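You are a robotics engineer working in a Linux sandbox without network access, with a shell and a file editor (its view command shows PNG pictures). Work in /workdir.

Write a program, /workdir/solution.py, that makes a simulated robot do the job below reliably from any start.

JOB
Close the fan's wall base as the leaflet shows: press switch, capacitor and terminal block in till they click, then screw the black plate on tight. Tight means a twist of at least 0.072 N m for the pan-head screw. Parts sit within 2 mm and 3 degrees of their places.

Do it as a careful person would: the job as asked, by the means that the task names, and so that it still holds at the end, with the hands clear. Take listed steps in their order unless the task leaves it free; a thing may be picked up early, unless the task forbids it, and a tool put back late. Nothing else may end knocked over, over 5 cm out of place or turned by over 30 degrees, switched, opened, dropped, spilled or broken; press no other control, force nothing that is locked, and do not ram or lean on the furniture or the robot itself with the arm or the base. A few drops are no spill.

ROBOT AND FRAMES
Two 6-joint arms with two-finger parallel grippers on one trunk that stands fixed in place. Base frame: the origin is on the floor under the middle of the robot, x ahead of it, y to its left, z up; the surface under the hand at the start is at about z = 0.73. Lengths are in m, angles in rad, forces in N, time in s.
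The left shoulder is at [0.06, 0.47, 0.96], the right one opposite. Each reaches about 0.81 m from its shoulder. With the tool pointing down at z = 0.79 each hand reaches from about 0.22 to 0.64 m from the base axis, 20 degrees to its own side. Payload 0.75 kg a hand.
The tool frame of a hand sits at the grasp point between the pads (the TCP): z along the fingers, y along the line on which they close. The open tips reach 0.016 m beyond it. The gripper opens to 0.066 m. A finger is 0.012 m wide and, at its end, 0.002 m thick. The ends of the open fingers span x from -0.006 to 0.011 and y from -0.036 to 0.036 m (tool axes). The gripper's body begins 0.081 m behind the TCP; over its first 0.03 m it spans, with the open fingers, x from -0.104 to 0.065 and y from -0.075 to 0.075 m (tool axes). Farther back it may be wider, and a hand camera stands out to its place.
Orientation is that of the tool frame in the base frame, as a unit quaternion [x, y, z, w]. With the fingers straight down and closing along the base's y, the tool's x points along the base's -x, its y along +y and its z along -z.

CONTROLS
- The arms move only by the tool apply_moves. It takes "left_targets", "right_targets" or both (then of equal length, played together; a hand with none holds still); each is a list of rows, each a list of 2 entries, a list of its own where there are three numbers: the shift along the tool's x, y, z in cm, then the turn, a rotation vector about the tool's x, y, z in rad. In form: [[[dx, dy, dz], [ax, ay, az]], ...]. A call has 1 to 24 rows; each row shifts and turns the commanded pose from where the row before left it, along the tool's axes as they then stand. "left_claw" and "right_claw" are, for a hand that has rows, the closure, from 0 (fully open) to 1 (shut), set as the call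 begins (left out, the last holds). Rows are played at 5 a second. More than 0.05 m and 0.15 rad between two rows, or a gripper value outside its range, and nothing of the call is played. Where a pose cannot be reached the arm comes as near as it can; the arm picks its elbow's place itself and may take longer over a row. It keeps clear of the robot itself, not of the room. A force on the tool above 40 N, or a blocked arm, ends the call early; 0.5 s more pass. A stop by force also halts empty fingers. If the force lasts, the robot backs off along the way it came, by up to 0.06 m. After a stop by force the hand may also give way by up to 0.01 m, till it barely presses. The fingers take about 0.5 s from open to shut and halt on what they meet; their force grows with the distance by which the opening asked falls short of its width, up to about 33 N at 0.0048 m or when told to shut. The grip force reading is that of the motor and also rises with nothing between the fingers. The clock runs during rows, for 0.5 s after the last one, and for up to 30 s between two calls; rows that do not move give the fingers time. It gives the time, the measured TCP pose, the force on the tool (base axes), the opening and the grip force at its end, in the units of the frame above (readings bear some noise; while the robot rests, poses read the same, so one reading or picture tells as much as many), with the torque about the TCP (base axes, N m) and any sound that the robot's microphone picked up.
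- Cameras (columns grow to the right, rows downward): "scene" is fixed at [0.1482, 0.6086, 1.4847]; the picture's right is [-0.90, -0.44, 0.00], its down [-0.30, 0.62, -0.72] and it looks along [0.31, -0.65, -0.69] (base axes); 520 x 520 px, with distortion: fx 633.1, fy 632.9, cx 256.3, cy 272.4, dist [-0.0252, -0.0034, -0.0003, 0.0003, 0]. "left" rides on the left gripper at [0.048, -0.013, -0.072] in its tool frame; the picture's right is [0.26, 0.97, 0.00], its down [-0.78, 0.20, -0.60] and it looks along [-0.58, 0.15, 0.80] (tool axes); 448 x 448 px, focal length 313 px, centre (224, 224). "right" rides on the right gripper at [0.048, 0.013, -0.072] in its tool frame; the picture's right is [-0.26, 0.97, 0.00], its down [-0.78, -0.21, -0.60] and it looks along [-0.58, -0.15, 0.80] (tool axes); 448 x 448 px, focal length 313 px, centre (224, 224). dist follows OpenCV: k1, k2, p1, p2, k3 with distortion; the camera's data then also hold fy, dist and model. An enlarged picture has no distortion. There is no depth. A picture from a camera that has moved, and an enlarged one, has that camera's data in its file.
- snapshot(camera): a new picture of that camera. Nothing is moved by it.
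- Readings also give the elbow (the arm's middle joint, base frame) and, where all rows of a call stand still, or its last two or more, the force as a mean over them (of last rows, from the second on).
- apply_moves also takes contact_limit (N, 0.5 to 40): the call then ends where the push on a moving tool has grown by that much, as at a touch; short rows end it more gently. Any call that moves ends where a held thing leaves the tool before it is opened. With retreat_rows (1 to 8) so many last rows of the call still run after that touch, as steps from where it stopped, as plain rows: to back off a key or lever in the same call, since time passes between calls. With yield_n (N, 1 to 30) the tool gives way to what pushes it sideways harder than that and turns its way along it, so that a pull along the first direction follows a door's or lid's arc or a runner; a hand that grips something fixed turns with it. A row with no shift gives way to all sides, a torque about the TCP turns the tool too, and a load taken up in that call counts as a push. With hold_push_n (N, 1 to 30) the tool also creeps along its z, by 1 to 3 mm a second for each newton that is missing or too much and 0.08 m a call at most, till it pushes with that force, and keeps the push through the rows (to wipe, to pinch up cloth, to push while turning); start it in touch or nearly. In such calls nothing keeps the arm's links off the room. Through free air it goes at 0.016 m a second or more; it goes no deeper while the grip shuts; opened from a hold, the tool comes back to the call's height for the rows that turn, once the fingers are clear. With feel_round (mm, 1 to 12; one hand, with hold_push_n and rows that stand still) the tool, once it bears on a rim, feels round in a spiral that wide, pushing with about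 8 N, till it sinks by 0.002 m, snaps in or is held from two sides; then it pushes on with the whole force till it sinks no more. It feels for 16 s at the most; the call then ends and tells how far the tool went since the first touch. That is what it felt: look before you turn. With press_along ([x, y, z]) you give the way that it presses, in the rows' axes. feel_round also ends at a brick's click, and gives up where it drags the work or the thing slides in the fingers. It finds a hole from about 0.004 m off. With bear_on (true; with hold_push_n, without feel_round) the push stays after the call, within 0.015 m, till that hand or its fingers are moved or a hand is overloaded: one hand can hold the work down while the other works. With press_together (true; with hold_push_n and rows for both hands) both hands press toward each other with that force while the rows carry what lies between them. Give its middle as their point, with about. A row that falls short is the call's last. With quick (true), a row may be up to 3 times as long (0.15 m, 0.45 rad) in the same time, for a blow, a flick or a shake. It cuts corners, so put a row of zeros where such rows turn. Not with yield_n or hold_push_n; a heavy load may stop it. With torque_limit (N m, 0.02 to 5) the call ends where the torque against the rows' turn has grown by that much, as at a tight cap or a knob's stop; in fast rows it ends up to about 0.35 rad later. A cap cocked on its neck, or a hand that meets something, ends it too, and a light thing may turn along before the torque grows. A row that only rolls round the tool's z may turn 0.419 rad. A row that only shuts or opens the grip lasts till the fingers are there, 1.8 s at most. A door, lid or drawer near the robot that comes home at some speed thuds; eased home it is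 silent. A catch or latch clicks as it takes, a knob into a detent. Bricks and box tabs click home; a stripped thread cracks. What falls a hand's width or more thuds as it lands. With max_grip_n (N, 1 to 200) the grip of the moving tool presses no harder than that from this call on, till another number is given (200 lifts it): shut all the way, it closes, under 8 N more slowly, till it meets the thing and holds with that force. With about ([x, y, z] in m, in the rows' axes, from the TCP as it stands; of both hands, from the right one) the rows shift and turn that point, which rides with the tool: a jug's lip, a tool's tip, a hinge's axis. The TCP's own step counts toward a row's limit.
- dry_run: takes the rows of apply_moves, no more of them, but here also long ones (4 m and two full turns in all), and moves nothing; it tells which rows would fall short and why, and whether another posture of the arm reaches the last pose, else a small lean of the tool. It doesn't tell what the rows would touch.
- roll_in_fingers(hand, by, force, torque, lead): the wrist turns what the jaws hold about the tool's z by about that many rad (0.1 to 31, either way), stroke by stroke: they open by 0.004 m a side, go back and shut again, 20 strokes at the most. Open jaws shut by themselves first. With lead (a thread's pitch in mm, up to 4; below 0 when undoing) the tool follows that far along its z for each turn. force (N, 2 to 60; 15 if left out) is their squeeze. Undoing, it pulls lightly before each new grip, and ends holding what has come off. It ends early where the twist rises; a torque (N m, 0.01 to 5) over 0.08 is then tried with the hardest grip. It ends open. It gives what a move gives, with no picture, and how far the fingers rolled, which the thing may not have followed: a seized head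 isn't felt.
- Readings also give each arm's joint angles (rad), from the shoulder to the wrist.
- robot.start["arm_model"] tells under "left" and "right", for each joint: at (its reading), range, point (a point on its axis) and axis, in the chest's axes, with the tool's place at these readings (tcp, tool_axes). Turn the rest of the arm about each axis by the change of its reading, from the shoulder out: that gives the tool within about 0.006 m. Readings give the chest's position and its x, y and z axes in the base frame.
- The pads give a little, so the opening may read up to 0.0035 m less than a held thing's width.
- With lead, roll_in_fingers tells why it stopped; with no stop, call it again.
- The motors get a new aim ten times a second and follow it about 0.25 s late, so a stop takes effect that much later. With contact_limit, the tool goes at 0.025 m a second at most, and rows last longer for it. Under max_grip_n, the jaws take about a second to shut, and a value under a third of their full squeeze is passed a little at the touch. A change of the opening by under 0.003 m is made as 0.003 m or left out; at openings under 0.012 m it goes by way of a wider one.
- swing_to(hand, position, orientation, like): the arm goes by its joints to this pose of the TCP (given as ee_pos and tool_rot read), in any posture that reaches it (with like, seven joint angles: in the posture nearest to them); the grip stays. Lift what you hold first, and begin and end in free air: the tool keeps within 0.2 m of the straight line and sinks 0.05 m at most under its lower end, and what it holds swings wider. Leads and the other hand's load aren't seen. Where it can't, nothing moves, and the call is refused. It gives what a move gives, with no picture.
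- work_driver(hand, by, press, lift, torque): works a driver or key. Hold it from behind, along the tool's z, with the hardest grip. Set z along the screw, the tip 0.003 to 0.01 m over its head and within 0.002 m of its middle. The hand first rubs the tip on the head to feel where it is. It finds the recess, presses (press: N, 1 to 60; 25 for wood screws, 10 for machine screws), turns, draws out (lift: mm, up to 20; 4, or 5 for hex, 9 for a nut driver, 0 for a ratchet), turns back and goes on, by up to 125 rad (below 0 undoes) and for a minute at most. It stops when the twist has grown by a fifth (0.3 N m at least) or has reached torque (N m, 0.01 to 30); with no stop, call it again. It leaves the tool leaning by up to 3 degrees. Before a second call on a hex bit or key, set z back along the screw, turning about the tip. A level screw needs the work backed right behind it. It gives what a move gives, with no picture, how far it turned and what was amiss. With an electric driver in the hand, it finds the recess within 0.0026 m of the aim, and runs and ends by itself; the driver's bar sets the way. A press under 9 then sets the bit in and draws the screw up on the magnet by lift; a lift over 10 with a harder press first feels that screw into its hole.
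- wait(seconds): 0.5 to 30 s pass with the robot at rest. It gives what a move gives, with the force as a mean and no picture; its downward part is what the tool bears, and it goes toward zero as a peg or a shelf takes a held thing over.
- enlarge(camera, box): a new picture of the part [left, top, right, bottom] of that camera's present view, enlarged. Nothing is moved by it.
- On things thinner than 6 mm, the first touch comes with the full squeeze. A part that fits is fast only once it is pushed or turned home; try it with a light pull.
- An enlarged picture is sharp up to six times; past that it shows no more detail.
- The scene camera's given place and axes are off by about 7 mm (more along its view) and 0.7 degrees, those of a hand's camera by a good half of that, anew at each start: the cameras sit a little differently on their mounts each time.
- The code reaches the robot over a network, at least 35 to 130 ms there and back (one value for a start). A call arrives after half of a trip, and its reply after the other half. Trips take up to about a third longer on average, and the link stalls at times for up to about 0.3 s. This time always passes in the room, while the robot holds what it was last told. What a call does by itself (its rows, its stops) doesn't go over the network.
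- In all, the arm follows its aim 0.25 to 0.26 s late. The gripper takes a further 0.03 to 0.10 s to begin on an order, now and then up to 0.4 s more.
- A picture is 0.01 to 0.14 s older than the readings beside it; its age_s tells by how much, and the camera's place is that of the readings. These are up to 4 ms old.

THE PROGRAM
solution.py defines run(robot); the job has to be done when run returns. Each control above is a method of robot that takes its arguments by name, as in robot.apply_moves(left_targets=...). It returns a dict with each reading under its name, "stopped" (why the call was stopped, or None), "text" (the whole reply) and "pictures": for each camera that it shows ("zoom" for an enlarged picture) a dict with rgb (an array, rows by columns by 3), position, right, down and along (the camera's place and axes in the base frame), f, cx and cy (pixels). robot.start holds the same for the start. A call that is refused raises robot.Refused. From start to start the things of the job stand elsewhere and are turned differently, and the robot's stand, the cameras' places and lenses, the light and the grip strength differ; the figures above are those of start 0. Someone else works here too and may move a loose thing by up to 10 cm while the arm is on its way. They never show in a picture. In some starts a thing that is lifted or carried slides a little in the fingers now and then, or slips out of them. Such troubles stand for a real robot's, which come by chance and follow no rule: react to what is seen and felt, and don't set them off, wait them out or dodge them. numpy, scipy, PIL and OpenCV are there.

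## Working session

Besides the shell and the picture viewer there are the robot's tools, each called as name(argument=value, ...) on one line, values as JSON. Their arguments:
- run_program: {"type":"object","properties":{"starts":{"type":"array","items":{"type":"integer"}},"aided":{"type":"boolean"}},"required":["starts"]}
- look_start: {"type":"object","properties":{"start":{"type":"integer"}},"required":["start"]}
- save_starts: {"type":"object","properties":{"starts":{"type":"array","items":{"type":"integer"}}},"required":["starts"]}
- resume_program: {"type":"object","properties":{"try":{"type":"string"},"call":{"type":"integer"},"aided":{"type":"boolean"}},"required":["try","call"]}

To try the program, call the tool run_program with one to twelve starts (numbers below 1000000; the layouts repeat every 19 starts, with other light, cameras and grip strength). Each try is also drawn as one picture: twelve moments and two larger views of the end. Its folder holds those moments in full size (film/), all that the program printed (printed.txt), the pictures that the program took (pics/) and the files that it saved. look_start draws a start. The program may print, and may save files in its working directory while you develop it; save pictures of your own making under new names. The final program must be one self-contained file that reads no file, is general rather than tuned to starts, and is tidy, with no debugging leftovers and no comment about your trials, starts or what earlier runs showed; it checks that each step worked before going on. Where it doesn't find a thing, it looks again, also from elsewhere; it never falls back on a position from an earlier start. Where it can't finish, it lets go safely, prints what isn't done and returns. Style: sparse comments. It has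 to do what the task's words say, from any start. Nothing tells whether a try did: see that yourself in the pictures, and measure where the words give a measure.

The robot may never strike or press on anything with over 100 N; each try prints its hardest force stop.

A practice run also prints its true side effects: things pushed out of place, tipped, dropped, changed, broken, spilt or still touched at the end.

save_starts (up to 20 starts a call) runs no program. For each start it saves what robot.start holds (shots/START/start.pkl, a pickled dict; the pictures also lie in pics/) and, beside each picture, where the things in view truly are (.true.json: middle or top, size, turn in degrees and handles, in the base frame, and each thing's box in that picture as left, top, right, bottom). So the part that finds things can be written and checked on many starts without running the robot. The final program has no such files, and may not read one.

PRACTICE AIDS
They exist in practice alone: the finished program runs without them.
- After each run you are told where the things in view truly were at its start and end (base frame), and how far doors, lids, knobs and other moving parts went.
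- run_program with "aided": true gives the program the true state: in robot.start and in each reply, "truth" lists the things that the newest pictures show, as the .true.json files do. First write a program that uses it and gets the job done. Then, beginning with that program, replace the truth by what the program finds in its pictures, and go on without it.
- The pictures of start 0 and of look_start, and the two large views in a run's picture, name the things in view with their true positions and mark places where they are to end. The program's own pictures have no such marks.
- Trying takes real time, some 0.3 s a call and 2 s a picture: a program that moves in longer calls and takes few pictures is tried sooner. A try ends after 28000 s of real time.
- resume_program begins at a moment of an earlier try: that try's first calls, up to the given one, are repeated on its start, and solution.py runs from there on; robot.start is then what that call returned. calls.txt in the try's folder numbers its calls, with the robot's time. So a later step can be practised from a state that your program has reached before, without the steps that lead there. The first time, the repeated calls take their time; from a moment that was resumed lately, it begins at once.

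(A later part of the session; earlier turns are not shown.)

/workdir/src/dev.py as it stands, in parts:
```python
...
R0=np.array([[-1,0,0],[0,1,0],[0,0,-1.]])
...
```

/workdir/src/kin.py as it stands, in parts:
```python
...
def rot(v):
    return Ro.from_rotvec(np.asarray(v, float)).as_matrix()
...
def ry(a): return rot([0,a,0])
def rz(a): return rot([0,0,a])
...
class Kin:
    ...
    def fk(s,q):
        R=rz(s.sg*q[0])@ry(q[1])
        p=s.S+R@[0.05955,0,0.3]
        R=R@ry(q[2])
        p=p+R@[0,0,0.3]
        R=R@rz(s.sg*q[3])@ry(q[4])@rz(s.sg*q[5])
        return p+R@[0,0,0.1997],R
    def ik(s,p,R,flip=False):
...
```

```bash
cd /workdir; ls runs/006_start1 runs/006_start7; cat > tmp/v1.py <<'E'
import pickle,cv2,numpy as np
L=pickle.load(open('/workdir/runs/006_start1/log.pkl','rb'))
print(len(L)); print({k:v for k,v in L[0]['pic'].items() if k!='rgb'}); print({k:v for k,v in L[0]['zooms'][0].items() if k!='rgb'})
ims=[cv2.resize(e['pic']['rgb'],(224,224),interpolation=cv2.INTER_AREA) for e in L]
for i,im in enumerate(ims): cv2.putText(im,str(i),(3,16),0,0.55,(255,0,0),1)
while len(ims)%7: ims.append(ims[0]*0)
cv2.imwrite('/workdir/tmp/a.png',np.vstack([np.hstack(ims[i:i+7]) for i in range(0,len(ims),7)])[...,::-1])
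E
python3 tmp/v1.py
```

```text
runs/006_start1:
calls.txt
film
film.png
log.pkl
pics
printed.txt
solution.py

runs/006_start7:
calls.txt
film
film.png
log.pkl
pics
printed.txt
solution.py
34
{'position': array([ 0.4756, -0.0759,  1.0541]), 'right': array([ 0.6081, -0.7826, -0.1326]), 'down': array([-0.7929, -0.607 , -0.0544]), 'along': array([-0.038 ,  0.1382, -0.9897]), 'f': 312.8, 'cx': 224.0, 'cy': 224.0, 'age_s': 0.099}
{'position': array([ 0.4756, -0.0759,  1.0541]), 'right': array([ 0.6081, -0.7827, -0.1326]), 'down': array([-0.7929, -0.6069, -0.0544]), 'along': array([-0.038 ,  0.1382, -0.9897]), 'f': 834.2, 'cx': 58.7, 'cy': 90.7, 'age_s': 0.116}
```

View /workdir/tmp/a.png

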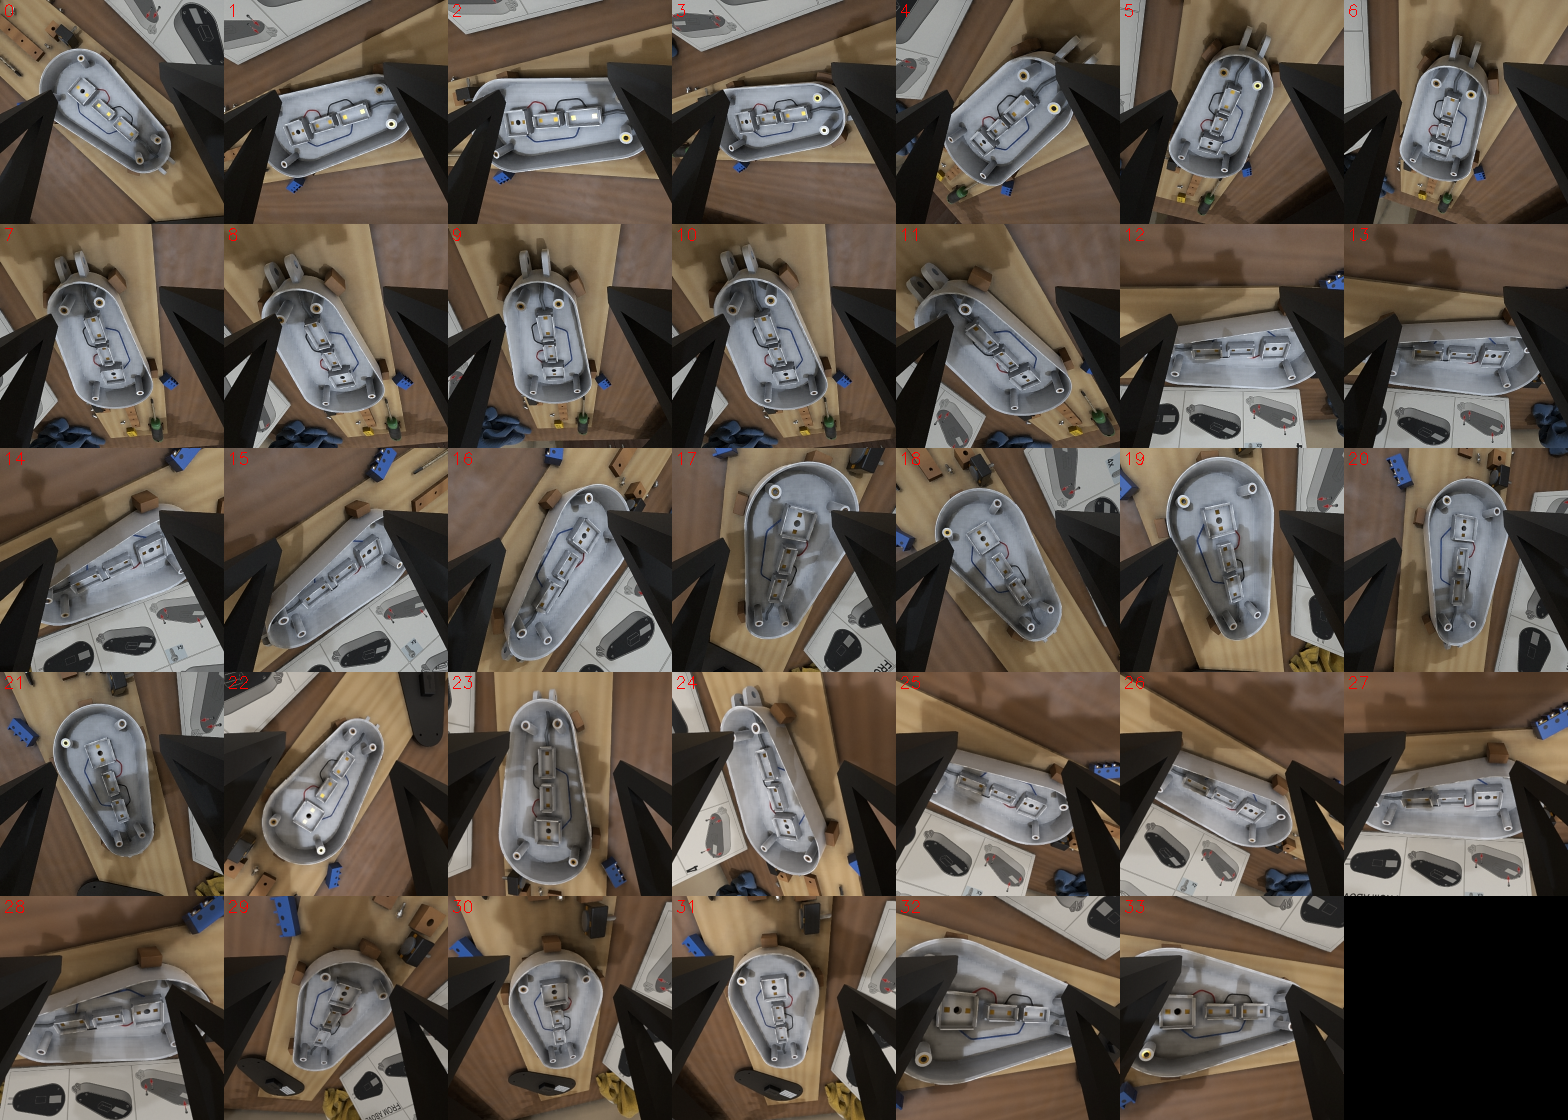

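```bash
cd /workdir; cat > src/vis0.py <<'E'
from kin import *
import cv2
class Cam:
    def __init__(s,pic):
        s.rgb=pic['rgb']; s.f=pic['f']; s.c=np.array([pic['cx'],pic['cy']])-0.5
        M=np.array([pic['right'],pic['down'],pic['along']]).T
        u,_,vt=np.linalg.svd(M); s.R=u@vt; s.p=np.array(pic['position'],float)
    def proj(s,P):
        v=(np.asarray(P)-s.p)@s.R
        return s.c+s.f*v[...,:2]/v[...,2:]
    def ray(s,uv):
        uv=np.asarray(uv,float); v=np.concatenate([(uv-s.c)/s.f,np.ones(uv.shape[:-1]+(1,))],-1)
        return v@s.R.T
    def onz(s,uv,z):
        r=s.ray(uv); return s.p+r*((z-s.p[2])/r[...,2:])
    def ortho(s,x0,x1,y0,y1,z,res):
        # picture: up = +x, left = +y
        xs=np.arange(x1,x0,-res); ys=np.arange(y1,y0,-res)
        X,Y=np.meshgrid(xs,ys,indexing='ij'); uv=s.proj(np.stack([X,Y,X*0+z],-1)).astype(np.float32)
        return cv2.remap(s.rgb,uv[...,0],uv[...,1],cv2.INTER_CUBIC)
def grid(im,x0,x1,y0,y1,res,step=0.01,ox=0,oy=0):
    im=im.copy(); o=im.copy()
    for x in np.arange(np.ceil((x0-ox)/step)*step,x1-ox,step):
        r=int(round((x1-ox-x)/res)); cv2.line(o,(0,r),(im.shape[1],r),(0,255,0),1); cv2.putText(im,'%d'%round(x*1000),(0,r),0,0.35,(255,0,0),1); cv2.putText(o,'%d'%round(x*1000),(0,r),0,0.35,(255,0,0),1)
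    for y in np.arange(np.ceil((y0-oy)/step)*step,y1-oy,step):
        c=int(round((y1-oy-y)/res)); cv2.line(o,(c,0),(c,im.shape[0]),(0,255,0),1); cv2.putText(im,'%d'%round(y*1000),(c,10),0,0.35,(255,0,0),1); cv2.putText(o,'%d'%round(y*1000),(c,10),0,0.35,(255,0,0),1)
    return cv2.addWeighted(im,0.78,o,0.22,0)
E
cat > tmp/v2.py <<'E'
import sys; sys.path.insert(0,'/workdir/src')
from vis0 import *
import pickle
L=pickle.load(open('/workdir/runs/006_start1/log.pkl','rb'))
out=[]
for i in (0,23):
    c=Cam(L[i]['pic']); c.p-=[0.463,-0.058,0.73]; print(c.p)
    a=(-.09,.09,-.16,.17)
    out.append(grid(c.ortho(*a,0.060,0.0003),*a,0.0003))
cv2.imwrite('/workdir/tmp/a.png',np.vstack(out)[...,::-1])
E
python3 tmp/v2.py
```

```text
[ 0.0126 -0.0179  0.3241]
[-0.0669 -0.0272  0.2661]
```

View /workdir/tmp/a.png

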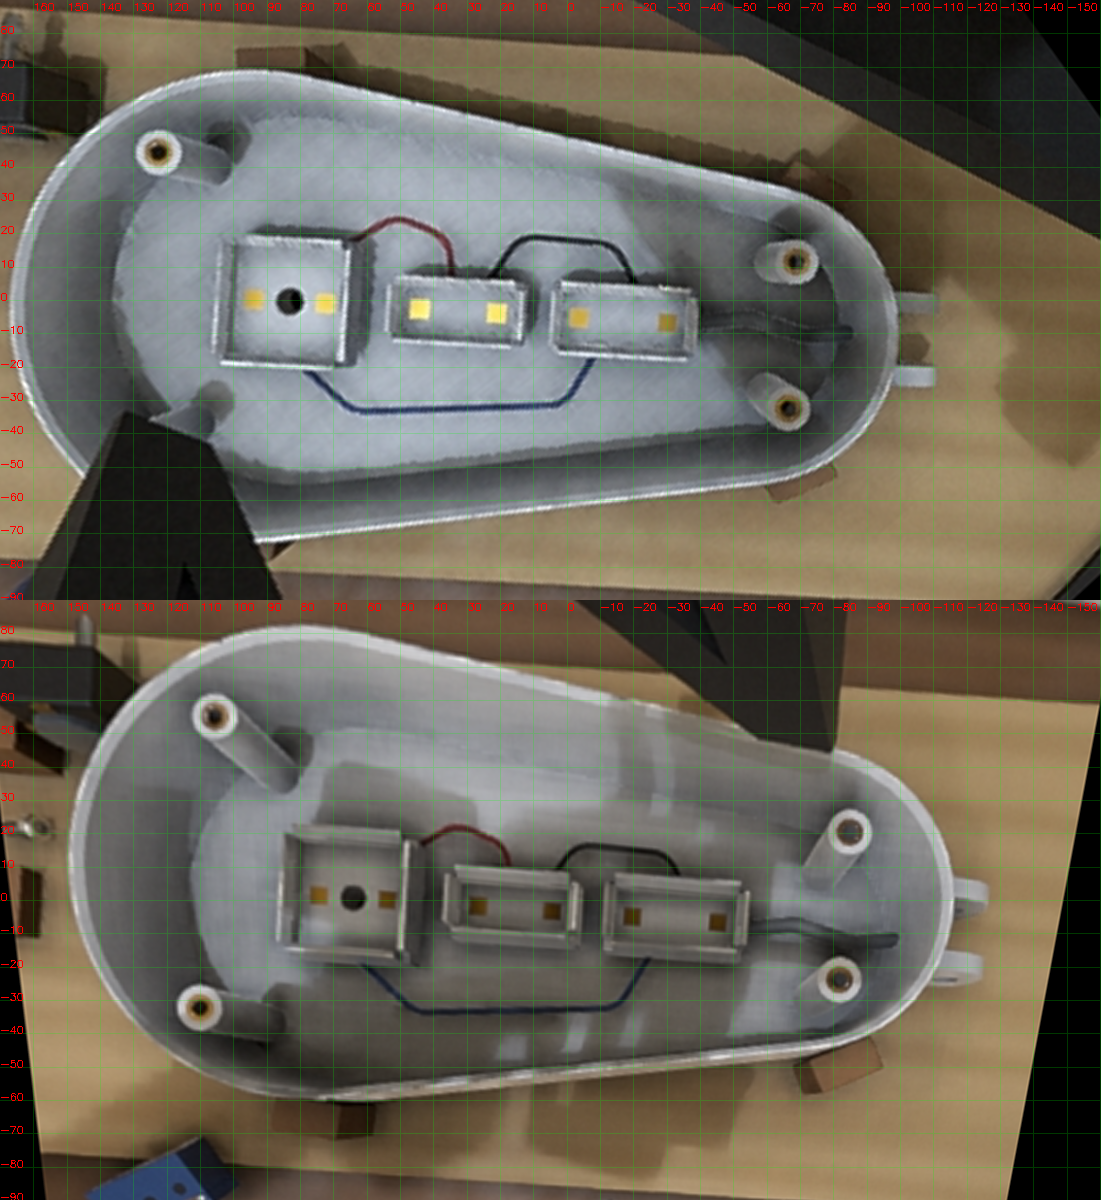

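```bash
cd /workdir; cat >> src/vis0.py <<'E'
def samp(im,uv):
    uv=np.asarray(uv,np.float32); sh=uv.shape[:-1]
    u=uv.reshape(-1,2); n=len(u); pad=(-n)%512
    u=np.vstack([u,np.zeros((pad,2),np.float32)]).reshape(-1,512,2)
    o=cv2.remap(im,u,None,cv2.INTER_LINEAR,borderMode=cv2.BORDER_REPLICATE)
    return o.reshape((-1,)+im.shape[2:])[:n].reshape(sh+im.shape[2:])
def seg(a,b,n):
    a=np.array(a,float); b=np.array(b,float); t=(np.arange(n)+.5)/n
    return a+(b-a)*t[:,None],np.tile((b-a)/np.linalg.norm(b-a),(n,1))
def arc(c,r,n,a0=0,a1=2*np.pi):
    a=a0+(a1-a0)*(np.arange(n)+.5)/n
    return np.array(c)+r*np.stack([np.cos(a),np.sin(a),0*a],1),np.stack([-np.sin(a),np.cos(a),0*a],1)
def cat(l): return np.vstack([a for a,b in l]),np.vstack([b for a,b in l])
def pear(y1,r1,y2,r2,z,k=1):
    b=np.arcsin((r1-r2)/(y1-y2)); e=np.array([np.cos(b),-np.sin(b),0]); m=e*[-1,1,1]
    c1=np.array([0,y1,z]); c2=np.array([0,y2,z])
    return cat([arc(c1,r1,40*k,-b,np.pi+b),seg(c1+r1*m,c2+r2*m,25*k),arc(c2,r2,24*k,np.pi+b,2*np.pi-b),seg(c2+r2*e,c1+r1*e,25*k)])
def rect(cx,cy,z,hx,hy,n):
    c=[(cx+hx,cy-hy,z),(cx+hx,cy+hy,z),(cx-hx,cy+hy,z),(cx-hx,cy-hy,z)]
    return cat([seg(c[i],c[(i+1)%4],n) for i in range(4)])
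def search(cam,P,T,rng,sig=0.7):
    im=cv2.GaussianBlur(cam.rgb.astype(np.float32),(0,0),sig)
    uv=cam.proj(P); t=cam.proj(P+T*1e-4)-uv; t/=np.linalg.norm(t,axis=1,keepdims=True)+1e-12
    n=np.stack([t[:,1],-t[:,0]],1); s=np.arange(-rng-1,rng+1.01,.5)
    pr=sum(samp(im,uv[:,None]+n[:,None]*s[None,:,None]+t[:,None]*o) for o in (-1,0,1))/3
    g=np.linalg.norm(pr[:,2:]-pr[:,:-2],axis=2); s=s[1:-1]
    gw=g*np.exp(-.5*(s/rng)**2)
    pk=(g[:,1:-1]>=g[:,2:])&(g[:,1:-1]>=g[:,:-2])
    k=np.argmax(gw[:,1:-1]*pk,1)+1; i=np.arange(len(P))
    a,b,c=g[i,k-1],g[i,k],g[i,k+1]
    d=s[k]+.5*np.clip(.5*(a-c)/np.minimum(a-2*b+c,-1e-6),-1,1)
    N=cam.rgb.shape[0]; ok=pk[i,k-1]&(b>5)&(uv.min(1)>rng+2)&(uv.max(1)<N-rng-3)
    return uv+n*d[:,None],n,ok,b
def draw(cam,P,sc=2,col=(255,0,0),im=None):
    if im is None: im=cv2.resize(cam.rgb,None,fx=sc,fy=sc,interpolation=cv2.INTER_CUBIC)
    for u,v in (cam.proj(P)+.5)*sc-.5:
        if 0<=u<im.shape[1]-1 and 0<=v<im.shape[0]-1: im[int(round(v)),int(round(u))]=col
    return im
E
cat > tmp/ba.py <<'E'
import sys; sys.path.insert(0,'/workdir/src')
from vis0 import *
import pickle,copy
from scipy.optimize import least_squares
names='r2 y2 t bx1 by1 bx2 by2 bz br rr sy cy ty pz ps pc pt pw hr'.split()
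par=np.array([.041,-.075,.003,.043,.103,.022,-.087,.058,.0063,.004,.075,.02,-.038,.022,.012,.013,.015,.0033,.004])
def model(p):
    g=dict(zip(names,p)); z=.062
    l=[pear(.075,.068,g['y2'],g['r2'],z,2),pear(.075,.068-g['t'],g['y2'],g['r2']-g['t'],z,2)]
    for x,y in ((g['bx1'],g['by1']),(g['bx2'],g['by2'])):
        for s in (-1,1): l+=[arc([s*x,y,g['bz']],g['br'],24),arc([s*x,y,g['bz']],g['rr'],20)]
    for y,o in ((g['sy'],g['ps']),(g['cy'],g['pc']),(g['ty'],g['pt'])):
        for s in (-1,1): l.append(rect(0,y+s*o,g['pz'],g['pw'],g['pw'],3))
    l.append(arc([0,g['sy'],g['pz']],g['hr'],16))
    return cat(l)
def moved(c,x,ctr=np.array([0,0,.05])):
    c=copy.copy(c); R=rot(x[:3]); c.R=R@c.R; c.p=R@(c.p-ctr)+ctr+x[3:]; return c
def coarse(c,P,T,fing):
    im=cv2.GaussianBlur(c.rgb.astype(np.float32),(0,0),1.2)
    s=(im[...,2]-im[...,0])/(im.sum(2)+30); s=np.clip(s,-.15,-.02); s=cv2.GaussianBlur(s,(0,0),1.5)
    gx=cv2.Sobel(s,cv2.CV_32F,1,0)*~fing; gy=cv2.Sobel(s,cv2.CV_32F,0,1)*~fing
    best=(-1,)
    for a in np.arange(-6,6.1,1.5)*D:
      for dz in (-.012,-.006,0,.006,.012):
        c2=moved(c,np.r_[0,0,a,c.R[:,2]*dz]); uv=c2.proj(P); t=c2.proj(P+T*1e-4)-uv; t/=np.linalg.norm(t,axis=1,keepdims=True)
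        sh=np.stack(np.meshgrid(np.arange(-40,41,2),np.arange(-40,41,2)),-1).reshape(-1,2)
        q=np.clip(np.round(uv[None]+sh[:,None]).astype(int),0,447)
        sc=(gx[q[...,1],q[...,0]]*t[:,1]-gy[q[...,1],q[...,0]]*t[:,0]).sum(1)
        k=sc.argmax()
        if sc[k]>best[0]: best=(sc[k],c2,sh[k])
    c2=best[1]; sh=best[2]; c2.R=c2.R@rot([sh[1]/c.f,-sh[0]/c.f,0]); return c2
def zc(c,z):
    o=Cam(z); o.R=c.R; o.p=c.p; return o
def obs(cs,P,T,rng,fing):
    O=[]
    for j,c in enumerate(cs):
        m,n,ok,b=search(c,P,T,rng*(1 if j==0 else 1.6),.7 if j==0 else 1.)
        u=np.clip(np.round(cs[0].proj(P)).astype(int),0,447); ok&=~fing[u[:,1],u[:,0]]
        O.append((m,n,ok))
    return O
def res(cs,x,P,O):
    return np.concatenate([((moved(c,x).proj(P)-m)*n).sum(1)[ok] for c,(m,n,ok) in zip(cs,O)])
def upd(cs,x): return [moved(c,x) for c in cs]
if __name__=='__main__':
  V=[]
  for run in ('006_start1','006_start7'):
    L=pickle.load(open(f'/workdir/runs/{run}/log.pkl','rb'))
    for h in ('right','left'):
        mx=np.percentile([e['pic']['rgb'].max(2) for e in L if e['hand']==h],90,axis=0)
        fing=cv2.dilate((mx<70).astype(np.uint8),np.ones((9,9)))>0
        for e in L:
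            if e['hand']!=h: continue
            c=Cam(e['pic']); c.p-=[.463,-.058,.73]; P,T=model(par)
            c=coarse(c,P[:228:2],T[:228:2],fing)
            for rng in (6,4,3):
                O=obs([c],P[:228],T[:228],rng,fing)
                r=least_squares(lambda x:np.r_[res([c],x,P[:228],O),x[:3]*30,x[3:]*100],np.zeros(6),loss='cauchy',x_scale=[1,1,1,.2,.2,.2]); c=moved(c,r.x)
            V.append(dict(run=run,e=e,fing=fing,cs=[c]+[zc(c,z) for z in e['zooms']]))
  for it,rng in enumerate((5,4,3,3,2,2,1.5,1.5,1.5)):
    P,T=model(par); J=[];R=[];n=len(par); Hs=np.zeros((n,n)); gs=np.zeros(n); keep=[]
    dP=[model(par+np.eye(n)[k]*1e-5)[0] for k in range(n)]
    for v in V:
        O=obs(v['cs'],P,T,rng,v['fing'])
        x=least_squares(lambda x:res(v['cs'],x,P,O),np.zeros(6),loss='cauchy',f_scale=rng/3,x_scale=[1,1,1,.2,.2,.2]).x
        v['cs']=upd(v['cs'],x); r=res(v['cs'],np.zeros(6),P,O); w=1/(1+(r/(rng/3))**2)
        A=np.stack([(res(v['cs'],np.eye(6)[k]*1e-5,P,O)-r)/1e-5 for k in range(6)],1)
        B=np.stack([(res(v['cs'],np.zeros(6),dP[k],O)-r)/1e-5 for k in range(n)],1)
        AA=A.T@(A*w[:,None]); AB=A.T@(B*w[:,None]); Hs+=B.T@(B*w[:,None])-AB.T@np.linalg.solve(AA,AB); gs+=B.T@(w*r)
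        v['med']=np.median(np.abs(r)); v['inl']=np.mean(np.abs(r)<.7)
    par=par-np.linalg.solve(Hs+np.eye(n)*1e3,gs)
    print(it,np.mean([v['med'] for v in V]).round(3),dict(zip(names,(par*1000).round(2).tolist())))
  print([round(float(v['inl']),2) for v in V])
  pickle.dump((par,V),open('/workdir/tmp/ba.pkl','wb'))
  P,T=model(par)
  cv2.imwrite('/workdir/tmp/a.png',np.hstack([draw(c,P,1.7) for c in V[23]['cs'][1:]])[...,::-1])
E
time python3 tmp/ba.py
```

```text
0 1.807 {'r2': 41.28, 'y2': -74.68, 't': 2.58, 'bx1': 43.1, 'by1': 103.52, 'bx2': 22.0, 'by2': -86.96, 'bz': 57.81, 'br': 6.11, 'rr': 4.0, 'sy': 75.12, 'cy': 19.91, 'ty': -38.0, 'pz': 21.96, 'ps': 12.05, 'pc': 13.03, 'pt': 15.17, 'pw': 3.29, 'hr': 3.98}
1 1.521 {'r2': 41.51, 'y2': -74.53, 't': 2.26, 'bx1': 43.17, 'by1': 103.89, 'bx2': 22.03, 'by2': -87.0, 'bz': 57.72, 'br': 6.04, 'rr': 4.02, 'sy': 75.18, 'cy': 19.75, 'ty': -38.03, 'pz': 21.95, 'ps': 12.06, 'pc': 13.03, 'pt': 15.29, 'pw': 3.27, 'hr': 4.03}
2 1.224 {'r2': 41.66, 'y2': -74.42, 't': 2.03, 'bx1': 43.21, 'by1': 104.12, 'bx2': 22.03, 'by2': -87.02, 'bz': 57.7, 'br': 6.02, 'rr': 4.04, 'sy': 75.21, 'cy': 19.62, 'ty': -38.02, 'pz': 21.96, 'ps': 12.05, 'pc': 13.01, 'pt': 15.39, 'pw': 3.24, 'hr': 4.09}
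3 1.199 {'r2': 41.83, 'y2': -74.21, 't': 1.75, 'bx1': 43.25, 'by1': 104.38, 'bx2': 22.05, 'by2': -86.99, 'bz': 57.68, 'br': 6.01, 'rr': 4.05, 'sy': 75.24, 'cy': 19.5, 'ty': -37.99, 'pz': 22.0, 'ps': 12.03, 'pc': 12.98, 'pt': 15.49, 'pw': 3.21, 'hr': 4.15}
4 0.828 {'r2': 41.96, 'y2': -74.14, 't': 1.55, 'bx1': 43.29, 'by1': 104.49, 'bx2': 22.08, 'by2': -87.07, 'bz': 57.69, 'br': 6.04, 'rr': 4.05, 'sy': 75.22, 'cy': 19.4, 'ty': -38.03, 'pz': 22.02, 'ps': 12.01, 'pc': 12.98, 'pt': 15.54, 'pw': 3.19, 'hr': 4.19}
5 0.796 {'r2': 42.11, 'y2': -74.03, 't': 1.34, 'bx1': 43.33, 'by1': 104.59, 'bx2': 22.12, 'by2': -87.14, 'bz': 57.71, 'br': 6.06, 'rr': 4.05, 'sy': 75.2, 'cy': 19.3, 'ty': -38.07, 'pz': 22.07, 'ps': 12.0, 'pc': 12.96, 'pt': 15.59, 'pw': 3.17, 'hr': 4.23}
6 0.614 {'r2': 42.19, 'y2': -74.0, 't': 1.21, 'bx1': 43.36, 'by1': 104.64, 'bx2': 22.15, 'by2': -87.2, 'bz': 57.73, 'br': 6.08, 'rr': 4.04, 'sy': 75.18, 'cy': 19.23, 'ty': -38.11, 'pz': 22.11, 'ps': 11.99, 'pc': 12.94, 'pt': 15.64, 'pw': 3.15, 'hr': 4.27}
7 0.598 {'r2': 42.27, 'y2': -73.99, 't': 1.1, 'bx1': 43.39, 'by1': 104.67, 'bx2': 22.19, 'by2': -87.27, 'bz': 57.74, 'br': 6.11, 'rr': 4.03, 'sy': 75.14, 'cy': 19.15, 'ty': -38.17, 'pz': 22.14, 'ps': 11.99, 'pc': 12.93, 'pt': 15.68, 'pw': 3.14, 'hr': 4.3}
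8 0.585 {'r2': 42.34, 'y2': -73.98, 't': 0.99, 'bx1': 43.41, 'by1': 104.7, 'bx2': 22.22, 'by2': -87.34, 'bz': 57.76, 'br': 6.13, 'rr': 4.02, 'sy': 75.11, 'cy': 19.08, 'ty': -38.23, 'pz': 22.18, 'ps': 11.98, 'pc': 12.93, 'pt': 15.75, 'pw': 3.13, 'hr': 4.34}
[0.55, 0.61, 0.67, 0.58, 0.61, 0.5, 0.57, 0.69, 0.62, 0.54, 0.53, 0.62, 0.6, 0.61, 0.54, 0.48, 0.55, 0.53, 0.56, 0.49, 0.5, 0.52, 0.62, 0.46, 0.65, 0.66, 0.57, 0.52, 0.57, 0.54, 0.51, 0.51, 0.75, 0.83, 0.55, 0.6, 0.69, 0.47, 0.56, 0.57, 0.58, 0.52, 0.48, 0.57, 0.51, 0.49, 0.55, 0.48, 0.56, 0.48, 0.55, 0.54, 0.58, 0.55, 0.53, 0.5, 0.59, 0.49, 0.57, 0.55, 0.55, 0.56, 0.59, 0.48, 0.54, 0.52, 0.65, 0.58]
real	0m36.965s
user	0m36.343s
sys	0m0.568s
```

View /workdir/tmp/a.png

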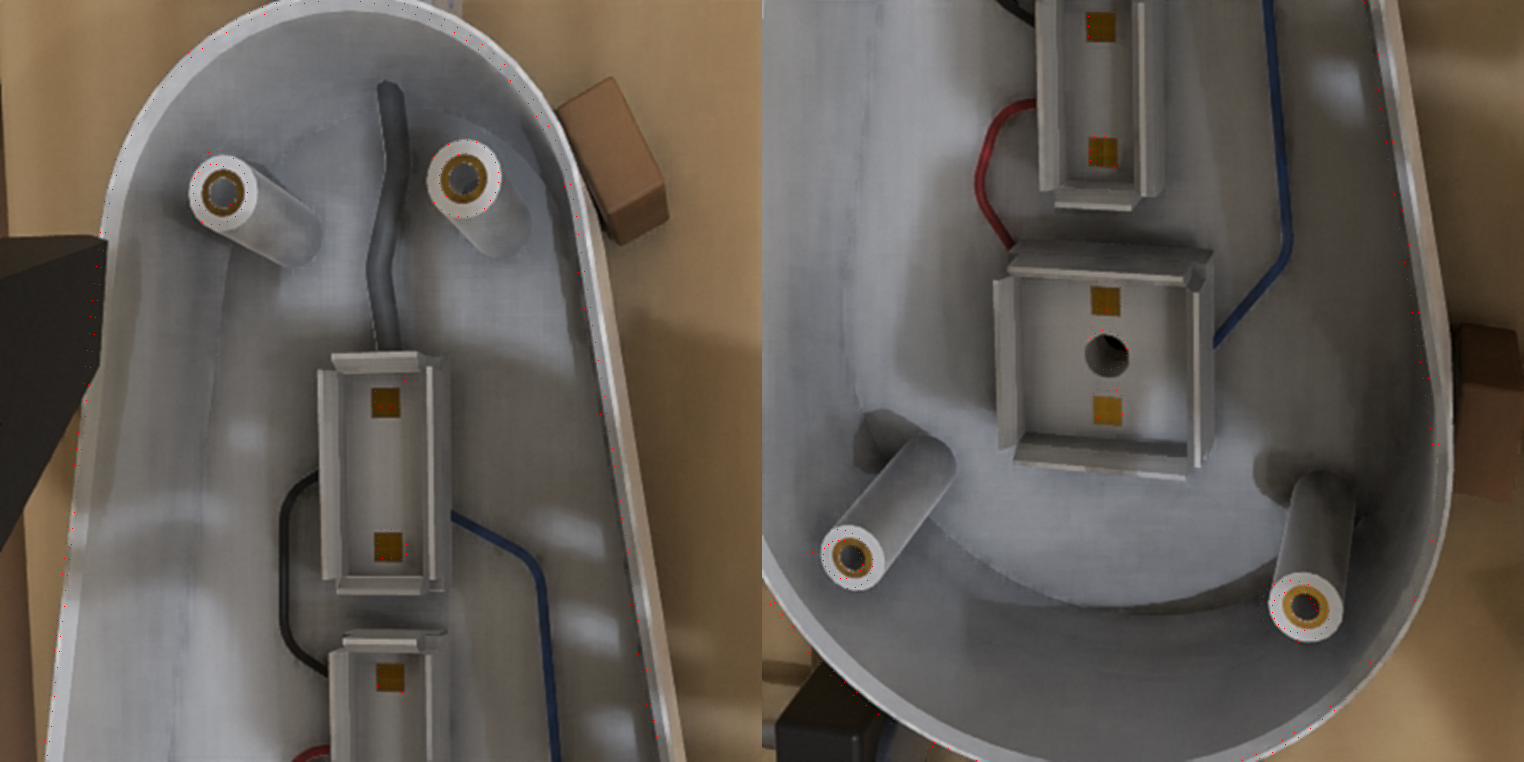

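```bash
cd /workdir; python3 - <<'E'
import re
s=open('src/vis0.py').read()
s=s.replace("def search(cam,P,T,rng,sig=0.7):","def flip(a): return a[0],-a[1]\ndef search(cam,P,T,rng,sig=0.7,w=(0,0,1)):")
s=s.replace("g=np.linalg.norm(pr[:,2:]-pr[:,:-2],axis=2); s=s[1:-1]","g=np.linalg.norm(pr[:,2:]-pr[:,:-2],axis=2) if w is None else (pr[:,2:]-pr[:,:-2])@np.array(w); s=s[1:-1]")
open('src/vis0.py','w').write(s)
s=open('tmp/ba.py').read()
s=s.replace("pear(.075,.068-g['t'],g['y2'],g['r2']-g['t'],z,2)]","flip(pear(.075,.068-g['t'],g['y2'],g['r2']-g['t'],z,2))]")
s=s.replace("arc([s*x,y,g['bz']],g['rr'],20)]","flip(arc([s*x,y,g['bz']],g['rr'],20))]")
s=s.replace("l.append(rect(0,y+s*o,g['pz'],g['pw'],g['pw'],3))","l.append(flip(rect(0,y+s*o,g['pz'],g['pw'],g['pw'],3)))")
s=s.replace("l.append(arc([0,g['sy'],g['pz']],g['hr'],16))","l.append(flip(arc([0,g['sy'],g['pz']],g['hr'],16)))")
s=s.replace("[.041,-.075,.003,.043,.103,.022,-.087,.058,.0063,.004,.075,.02,-.038,.022,.012,.013,.015,.0033,.004]","[.043,-.07,.0025,.042,.103,.0215,-.082,.058,.006,.004,.074,.02,-.036,.023,.0116,.0125,.015,.003,.004]")
s=s.replace("enumerate((5,4,3,3,2,2,1.5,1.5,1.5))","enumerate((5,5,4,4,3,3,3,2,2,2,1.5,1.5,1.5))").replace("    print(it,","    if it%3==0: print(it,")
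open('tmp/ba.py','w').write(s)
E
time python3 tmp/ba.py
```

```text
0 1.179 {'r2': 43.44, 'y2': -69.84, 't': 2.55, 'bx1': 42.26, 'by1': 104.09, 'bx2': 21.69, 'by2': -82.7, 'bz': 57.96, 'br': 6.19, 'rr': 3.8, 'sy': 74.07, 'cy': 19.78, 'ty': -36.26, 'pz': 23.27, 'ps': 11.62, 'pc': 12.6, 'pt': 15.09, 'pw': 3.05, 'hr': 3.91}
3 0.748 {'r2': 43.92, 'y2': -69.63, 't': 2.71, 'bx1': 42.81, 'by1': 106.03, 'bx2': 21.88, 'by2': -83.11, 'bz': 57.5, 'br': 6.51, 'rr': 3.96, 'sy': 74.27, 'cy': 19.51, 'ty': -36.4, 'pz': 23.54, 'ps': 11.49, 'pc': 12.71, 'pt': 15.18, 'pw': 3.06, 'hr': 3.71}
6 0.504 {'r2': 44.02, 'y2': -69.56, 't': 3.18, 'bx1': 42.91, 'by1': 106.31, 'bx2': 21.93, 'by2': -83.11, 'bz': 57.31, 'br': 6.52, 'rr': 3.99, 'sy': 74.29, 'cy': 19.44, 'ty': -36.33, 'pz': 23.51, 'ps': 11.5, 'pc': 12.72, 'pt': 15.19, 'pw': 3.03, 'hr': 3.5}
9 0.315 {'r2': 44.06, 'y2': -69.45, 't': 3.36, 'bx1': 42.95, 'by1': 106.44, 'bx2': 21.96, 'by2': -83.1, 'bz': 57.1, 'br': 6.53, 'rr': 4.01, 'sy': 74.31, 'cy': 19.48, 'ty': -36.23, 'pz': 23.39, 'ps': 11.59, 'pc': 12.73, 'pt': 15.27, 'pw': 2.98, 'hr': 3.32}
12 0.26 {'r2': 44.07, 'y2': -69.48, 't': 3.41, 'bx1': 42.96, 'by1': 106.47, 'bx2': 21.97, 'by2': -83.15, 'bz': 57.05, 'br': 6.53, 'rr': 4.01, 'sy': 74.27, 'cy': 19.47, 'ty': -36.19, 'pz': 23.34, 'ps': 11.62, 'pc': 12.74, 'pt': 15.36, 'pw': 2.95, 'hr': 3.19}
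[0.88, 0.87, 0.83, 0.75, 0.85, 0.79, 0.86, 0.86, 0.81, 0.78, 0.86, 0.82, 0.76, 0.71, 0.7, 0.47, 0.8, 0.71, 0.89, 0.79, 0.77, 0.86, 0.85, 0.81, 0.83, 0.8, 0.8, 0.78, 0.84, 0.77, 0.82, 0.86, 0.69, 0.91, 0.87, 0.84, 0.84, 0.74, 0.84, 0.79, 0.83, 0.83, 0.8, 0.77, 0.59, 0.8, 0.45, 0.64, 0.85, 0.83, 0.8, 0.65, 0.84, 0.75, 0.76, 0.83, 0.85, 0.77, 0.83, 0.82, 0.81, 0.86, 0.91, 0.5, 0.83, 0.83, 0.83, 0.88]
real	0m35.929s
user	0m35.722s
sys	0m0.307s
```

```bash
cd /workdir; cat > tmp/cal.py <<'E'
import sys; sys.path.insert(0,'/workdir/src')
from vis0 import *
import pickle
from scipy.optimize import least_squares
np.set_printoptions(suppress=True,linewidth=200,precision=2)
par,V=pickle.load(open('/workdir/tmp/ba.pkl','rb'))
B=np.array([.463,-.058,.73])
def frames(k,q):
    R=np.eye(3); p=k.S.copy(); ax=[];pt=[]
    ax.append(R[:,2]*k.sg); pt.append(p); R=rz(k.sg*q[0])
    ax.append(R[:,1]); pt.append(p); R=R@ry(q[1]); p=p+R@[.05955,0,.3]
    ax.append(R[:,1]); pt.append(p); R=R@ry(q[2]); p=p+R@[0,0,.3]
    ax.append(R[:,2]*k.sg); pt.append(p); R=R@rz(k.sg*q[3])
    ax.append(R[:,1]); pt.append(p); R=R@ry(q[4])
    ax.append(R[:,2]*k.sg); pt.append(p); R=R@rz(k.sg*q[5])
    return np.array(ax),np.array(pt),p+R@[0,0,.1997],R
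def grav(k,q):
    ax,pt,p,R=frames(k,q)
    ms=[(0.79,pt[1]+(pt[2]-pt[1])*.68,1),(0.32,pt[2]+(pt[3]-pt[2])*.35,2),(.41,pt[2]+(pt[3]-pt[2])*.84,3),(.115,pt[3]+R[:,2]*.047,4),(.6,p+R@[-.022,0,-.09],5)]
    return np.array([sum(np.cross(c-pt[j],[0,0,-9.81*m])@ax[j] for m,c,l in ms if l>=j) for j in range(6)])
for run in ('006_start1','006_start7'):
  for h in ('right','left'):
    k=Kin(h); S=[]
    for v in V:
        e=v['e']
        if v['run']!=run or e['hand']!=h or v['inl']<.68: continue
        c0=Cam(e['pic']); c=v['cs'][0]; p=(c.p-[0,.075,.062])*1.0035+[0,.075,.062]+B
        q=e['q']; pt,Rt=k.fk(q); qc=k.ik(*e['cmd'],q[4]<0)
        S.append(dict(q=q,p=p,R=c.R,mp=Rt.T@(c0.p-pt),mR=Rt.T@c0.R,g=grav(k,q),dq=q-qc))
    mp=np.mean([s['mp'] for s in S],0); mR=Ro.from_matrix([s['mR'] for s in S]).mean().as_matrix()
    print(run,h,len(S),'mount',mp*1000,Ro.from_matrix(mR).as_rotvec()*1000)
    if run=='006_start1' and h=='right':
      for s in S:
        R=s['R']@mR.T; p=s['p']-R@mp; p0,R0=k.fk(s['q'])
        print(s['q'],'dp',(p-p0)*1000,'dR world',Ro.from_matrix(R@R0.T).as_rotvec()/D,'tool',Ro.from_matrix(R0.T@R).as_rotvec()/D)
    def f(x,use):
        o=[]
        for s in S:
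            q=s['q']+x[:6]+x[12:18]*s['g']*use[0]+x[18:24]*np.tanh((s['dq']-s['g']*[0,.0045,.004,.02,.01,.02])/.003)*use[1]
            p,R=k.fk(q); p=p+R@(mp+x[6:9]); R=R@rot(x[9:12])@mR
            R=rot(x[24:27]*use[2])@R; p=k.S+rot(x[24:27]*use[2])@(p-k.S)+x[27:30]*use[2]
            t=np.array([.463,-.04,.78]); v=s['R'].T@(t-s['p'])
            o+=[(p+R@v-t)*1000,Ro.from_matrix(R@s['R'].T).as_rotvec()*200]
        return np.r_[np.concatenate(o),x*10]
    for use in ((0,0,0),(1,0,0),(1,1,0),(1,0,1),(1,1,1)):
        r=least_squares(f,np.zeros(30),args=(use,),loss='soft_l1'); e=r.fun[:-30].reshape(-1,6)
        print(use,'rms mm',e[:,:3].std(0),'deg',e[:,3:].std(0)/200/D)
        if use in((1,1,0),): print('   off',r.x[:6]*1000,'cam',r.x[6:9]*1000,r.x[9:12]/D,'flex',r.x[12:18]*1000,'play',r.x[18:24]*1000)
E
python3 tmp/cal.py
```

```text
006_start1 right 21 mount [ 48.15  12.7  -72.21] [-448.51 -583.19 1758.41]
[0.76 0.38 1.51 0.07 0.54 2.99] dp [ 2.97 -8.56 -4.58] dR world [-1.75 -1.23  3.33] tool [ 0.58 -0.41 -3.89]
[ 0.77  0.44  1.58 -0.43  0.64 -1.81] dp [-0.99 -7.5  -4.6 ] dR world [-2.47  0.11  3.11] tool [-0.66 -0.56 -3.88]
[ 0.76  0.48  1.6  -0.35  0.49 -2.05] dp [ 0.05 -7.67 -4.91] dR world [-2.62 -0.6   3.13] tool [-0.62 -0.41 -4.06]
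[ 0.64  0.35  1.73 -0.07  0.44 -2.28] dp [-3.83 -7.18 -6.61] dR world [-1.62 -1.58  3.06] tool [ 0.29  0.3  -3.78]
[ 0.72  0.41  1.8  -0.37  0.43 -1.39] dp [-0.07 -5.31 -4.92] dR world [-2.32  0.14  2.95] tool [-1.07 -0.25 -3.59]
[ 0.64  0.56  1.32 -0.05  1.15 -1.45] dp [-3.68 -1.81 -1.76] dR world [0.05 1.36 4.33] tool [-0.99 -1.2  -4.26]
[ 0.65  0.4   1.66 -0.09  0.85 -1.3 ] dp [-3.25 -1.74 -2.34] dR world [-0.78  1.01  4.02] tool [-1.19 -0.7  -3.99]
[ 0.71  0.47  1.5  -0.03  1.13 -0.79] dp [-2.8   0.28 -0.6 ] dR world [0.04 1.62 4.28] tool [-1.65 -0.14 -4.26]
[ 0.72  0.47  1.58 -0.02  1.02 -0.69] dp [-2.08  0.76 -0.69] dR world [-0.02  1.4   4.15] tool [-1.56  0.01 -4.09]
[ 0.65  0.48  1.5   0.03  1.1  -1.04] dp [-3.02  0.21 -0.78] dR world [0.34 1.28 4.39] tool [-1.47 -0.66 -4.29]
[ 0.69  0.52  1.47  0.02  1.13 -0.81] dp [-2.35  0.31 -0.43] dR world [0.25 1.47 4.32] tool [-1.62 -0.18 -4.28]
[ 0.78  0.51  1.52  0.01  1.09 -0.37] dp [-1.5   1.55 -0.44] dR world [0.17 1.62 4.24] tool [-1.62  0.51 -4.22]
[ 1.01  0.52  1.48 -0.06  1.05  0.84] dp [ 37.85 -39.26 -35.78] dR world [  1.07 -17.43   3.38] tool [  1.94 -17.17  -4.22]
[0.97 0.48 1.54 0.   1.03 0.63] dp [ 7.04 -1.48  2.39] dR world [0.08 2.44 4.68] tool [-1.23  2.52 -4.47]
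[ 1.    0.51  1.54 -0.03  0.81  1.19] dp [ 6.56 10.74 -3.8 ] dR world [  1.05 -13.38   4.01] tool [ -4.06 -11.61  -6.69]
[0.87 0.4  1.77 0.55 0.46 1.08] dp [ 7.18 -1.44  0.23] dR world [-0.23 -1.1   3.81] tool [ 0.37  1.23 -3.77]
[ 0.98  0.82  0.92 -0.07  1.14  2.1 ] dp [ 7.16 -6.45  0.37] dR world [-0.72  0.73  4.38] tool [ 1.3   0.83 -4.22]
[ 1.    0.49  1.47  2.61 -0.58  0.11] dp [ 8.37 -3.5   0.62] dR world [-0.78 -1.49  3.71] tool [ 0.48  1.51 -3.75]
[ 1.02  0.65  1.23 -0.33  0.79  2.71] dp [ 7.1  -9.23 -1.89] dR world [-2.23  0.1   3.44] tool [ 1.19 -0.43 -3.9 ]
[0.94 0.39 1.63 0.14 0.49 2.01] dp [ 7.67 -5.76 -1.34] dR world [-1.27 -1.09  3.56] tool [ 0.97  0.34 -3.8 ]
[ 0.9   0.75  0.86 -0.01  1.1   2.59] dp [ 6.45 -8.15 -2.36] dR world [-1.11  0.4   4.38] tool [ 1.81 -0.14 -4.16]
(0, 0, 0) rms mm [12.67  8.78  4.49] deg [0.68 4.88 0.22]
(1, 0, 0) rms mm [12.67  8.78  4.48] deg [0.69 4.88 0.21]
(1, 1, 0) rms mm [12.61  8.66  4.38] deg [0.69 4.88 0.2 ]
   off [-14.44   6.74   2.2   25.55  20.98 -50.1 ] cam [-3.88 -0.04  2.13] [ 0.03  0.17 -2.87] flex [-0.   -1.14 -1.52 -3.75 -9.4   9.08] play [ 0.61  0.48  1.02 -0.79  1.02 -0.34]
(1, 0, 1) rms mm [12.53  8.74  4.42] deg [0.67 4.85 0.21]
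(1, 1, 1) rms mm [12.44  8.72  4.37] deg [0.65 4.84 0.19]
006_start1 left 12 mount [ 48.35 -12.76 -72.87] [-544.52 -419.03 1262.69]
(0, 0, 0) rms mm [ 3.3   6.67 14.16] deg [1.75 0.32 1.16]
(1, 0, 0) rms mm [ 3.31  6.7  14.13] deg [1.76 0.32 1.16]
(1, 1, 0) rms mm [ 3.29  6.55 14.07] deg [1.74 0.33 1.15]
   off [ 13.71   3.46  -1.3  -20.29 -12.95  45.9 ] cam [-5.8  -3.57  3.73] [-0.05 -0.29 -2.61] flex [ 0.   -0.65 -0.19  3.39  5.51  5.89] play [ 0.67 -0.49  0.17  0.24  1.91  1.21]
(1, 0, 1) rms mm [ 3.3   6.75 14.08] deg [1.75 0.32 1.17]
(1, 1, 1) rms mm [ 3.23  6.6  14.06] deg [1.72 0.33 1.16]
006_start7 right 18 mount [ 48.6   12.97 -72.68] [-448.74 -583.46 1760.42]
(0, 0, 0) rms mm [0.52 0.69 0.69] deg [0.13 0.26 0.1 ]
(1, 0, 0) rms mm [0.6  0.52 0.63] deg [0.11 0.25 0.1 ]
(1, 1, 0) rms mm [0.58 0.54 0.63] deg [0.12 0.25 0.1 ]
   off [-13.43  -8.33 -15.93  43.24   9.38  -7.25] cam [-0.41 -3.32  1.42] [-0.24  0.07 -0.41] flex [  0.    -0.45   6.04   4.62 -11.11   2.11] play [-0.18 -0.36 -0.05 -0.28  0.8  -0.67]
(1, 0, 1) rms mm [0.29 0.27 0.47] deg [0.09 0.25 0.07]
(1, 1, 1) rms mm [0.29 0.26 0.45] deg [0.09 0.25 0.07]
006_start7 left 11 mount [ 48.35 -12.95 -72.71] [-544.19 -419.12 1263.93]
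(0, 0, 0) rms mm [0.43 0.48 0.54] deg [0.1  0.38 0.08]
(1, 0, 0) rms mm [0.33 0.45 0.43] deg [0.12 0.39 0.08]
(1, 1, 0) rms mm [0.3  0.4  0.41] deg [0.11 0.4  0.08]
   off [ 23.61  -3.17  33.86 -60.06  -5.95  -1.63] cam [-3.3  -0.14  1.08] [-0.01 -0.17  0.1 ] flex [  0.     1.54 -12.53  -3.12  -0.49  13.37] play [-0.12 -0.44 -0.6  -1.22 -0.39 -0.4 ]
(1, 0, 1) rms mm [0.36 0.32 0.31] deg [0.09 0.35 0.07]
(1, 1, 1) rms mm [0.28 0.29 0.27] deg [0.09 0.36 0.07]
```

```bash
cd /workdir
cat > tmp/v3.py <<'E'
import sys; sys.path.insert(0,'/workdir/src')
from vis0 import *
import pickle
out=[]
for s in (5,10,8,15):
    d=pickle.load(open(f'/workdir/shots/{s}/start.pkl','rb')); c=Cam(d['pictures']['scene'])
    a=(-.05,.95,-.8,.7)
    out.append(grid(c.ortho(*a,0.73,0.002),*a,0.002,0.1))
cv2.imwrite('/workdir/tmp/a.png',np.vstack([np.hstack(out[:2]),np.hstack(out[2:])])[...,::-1])
E
python3 tmp/v3.py
```

```text
(no output)
```

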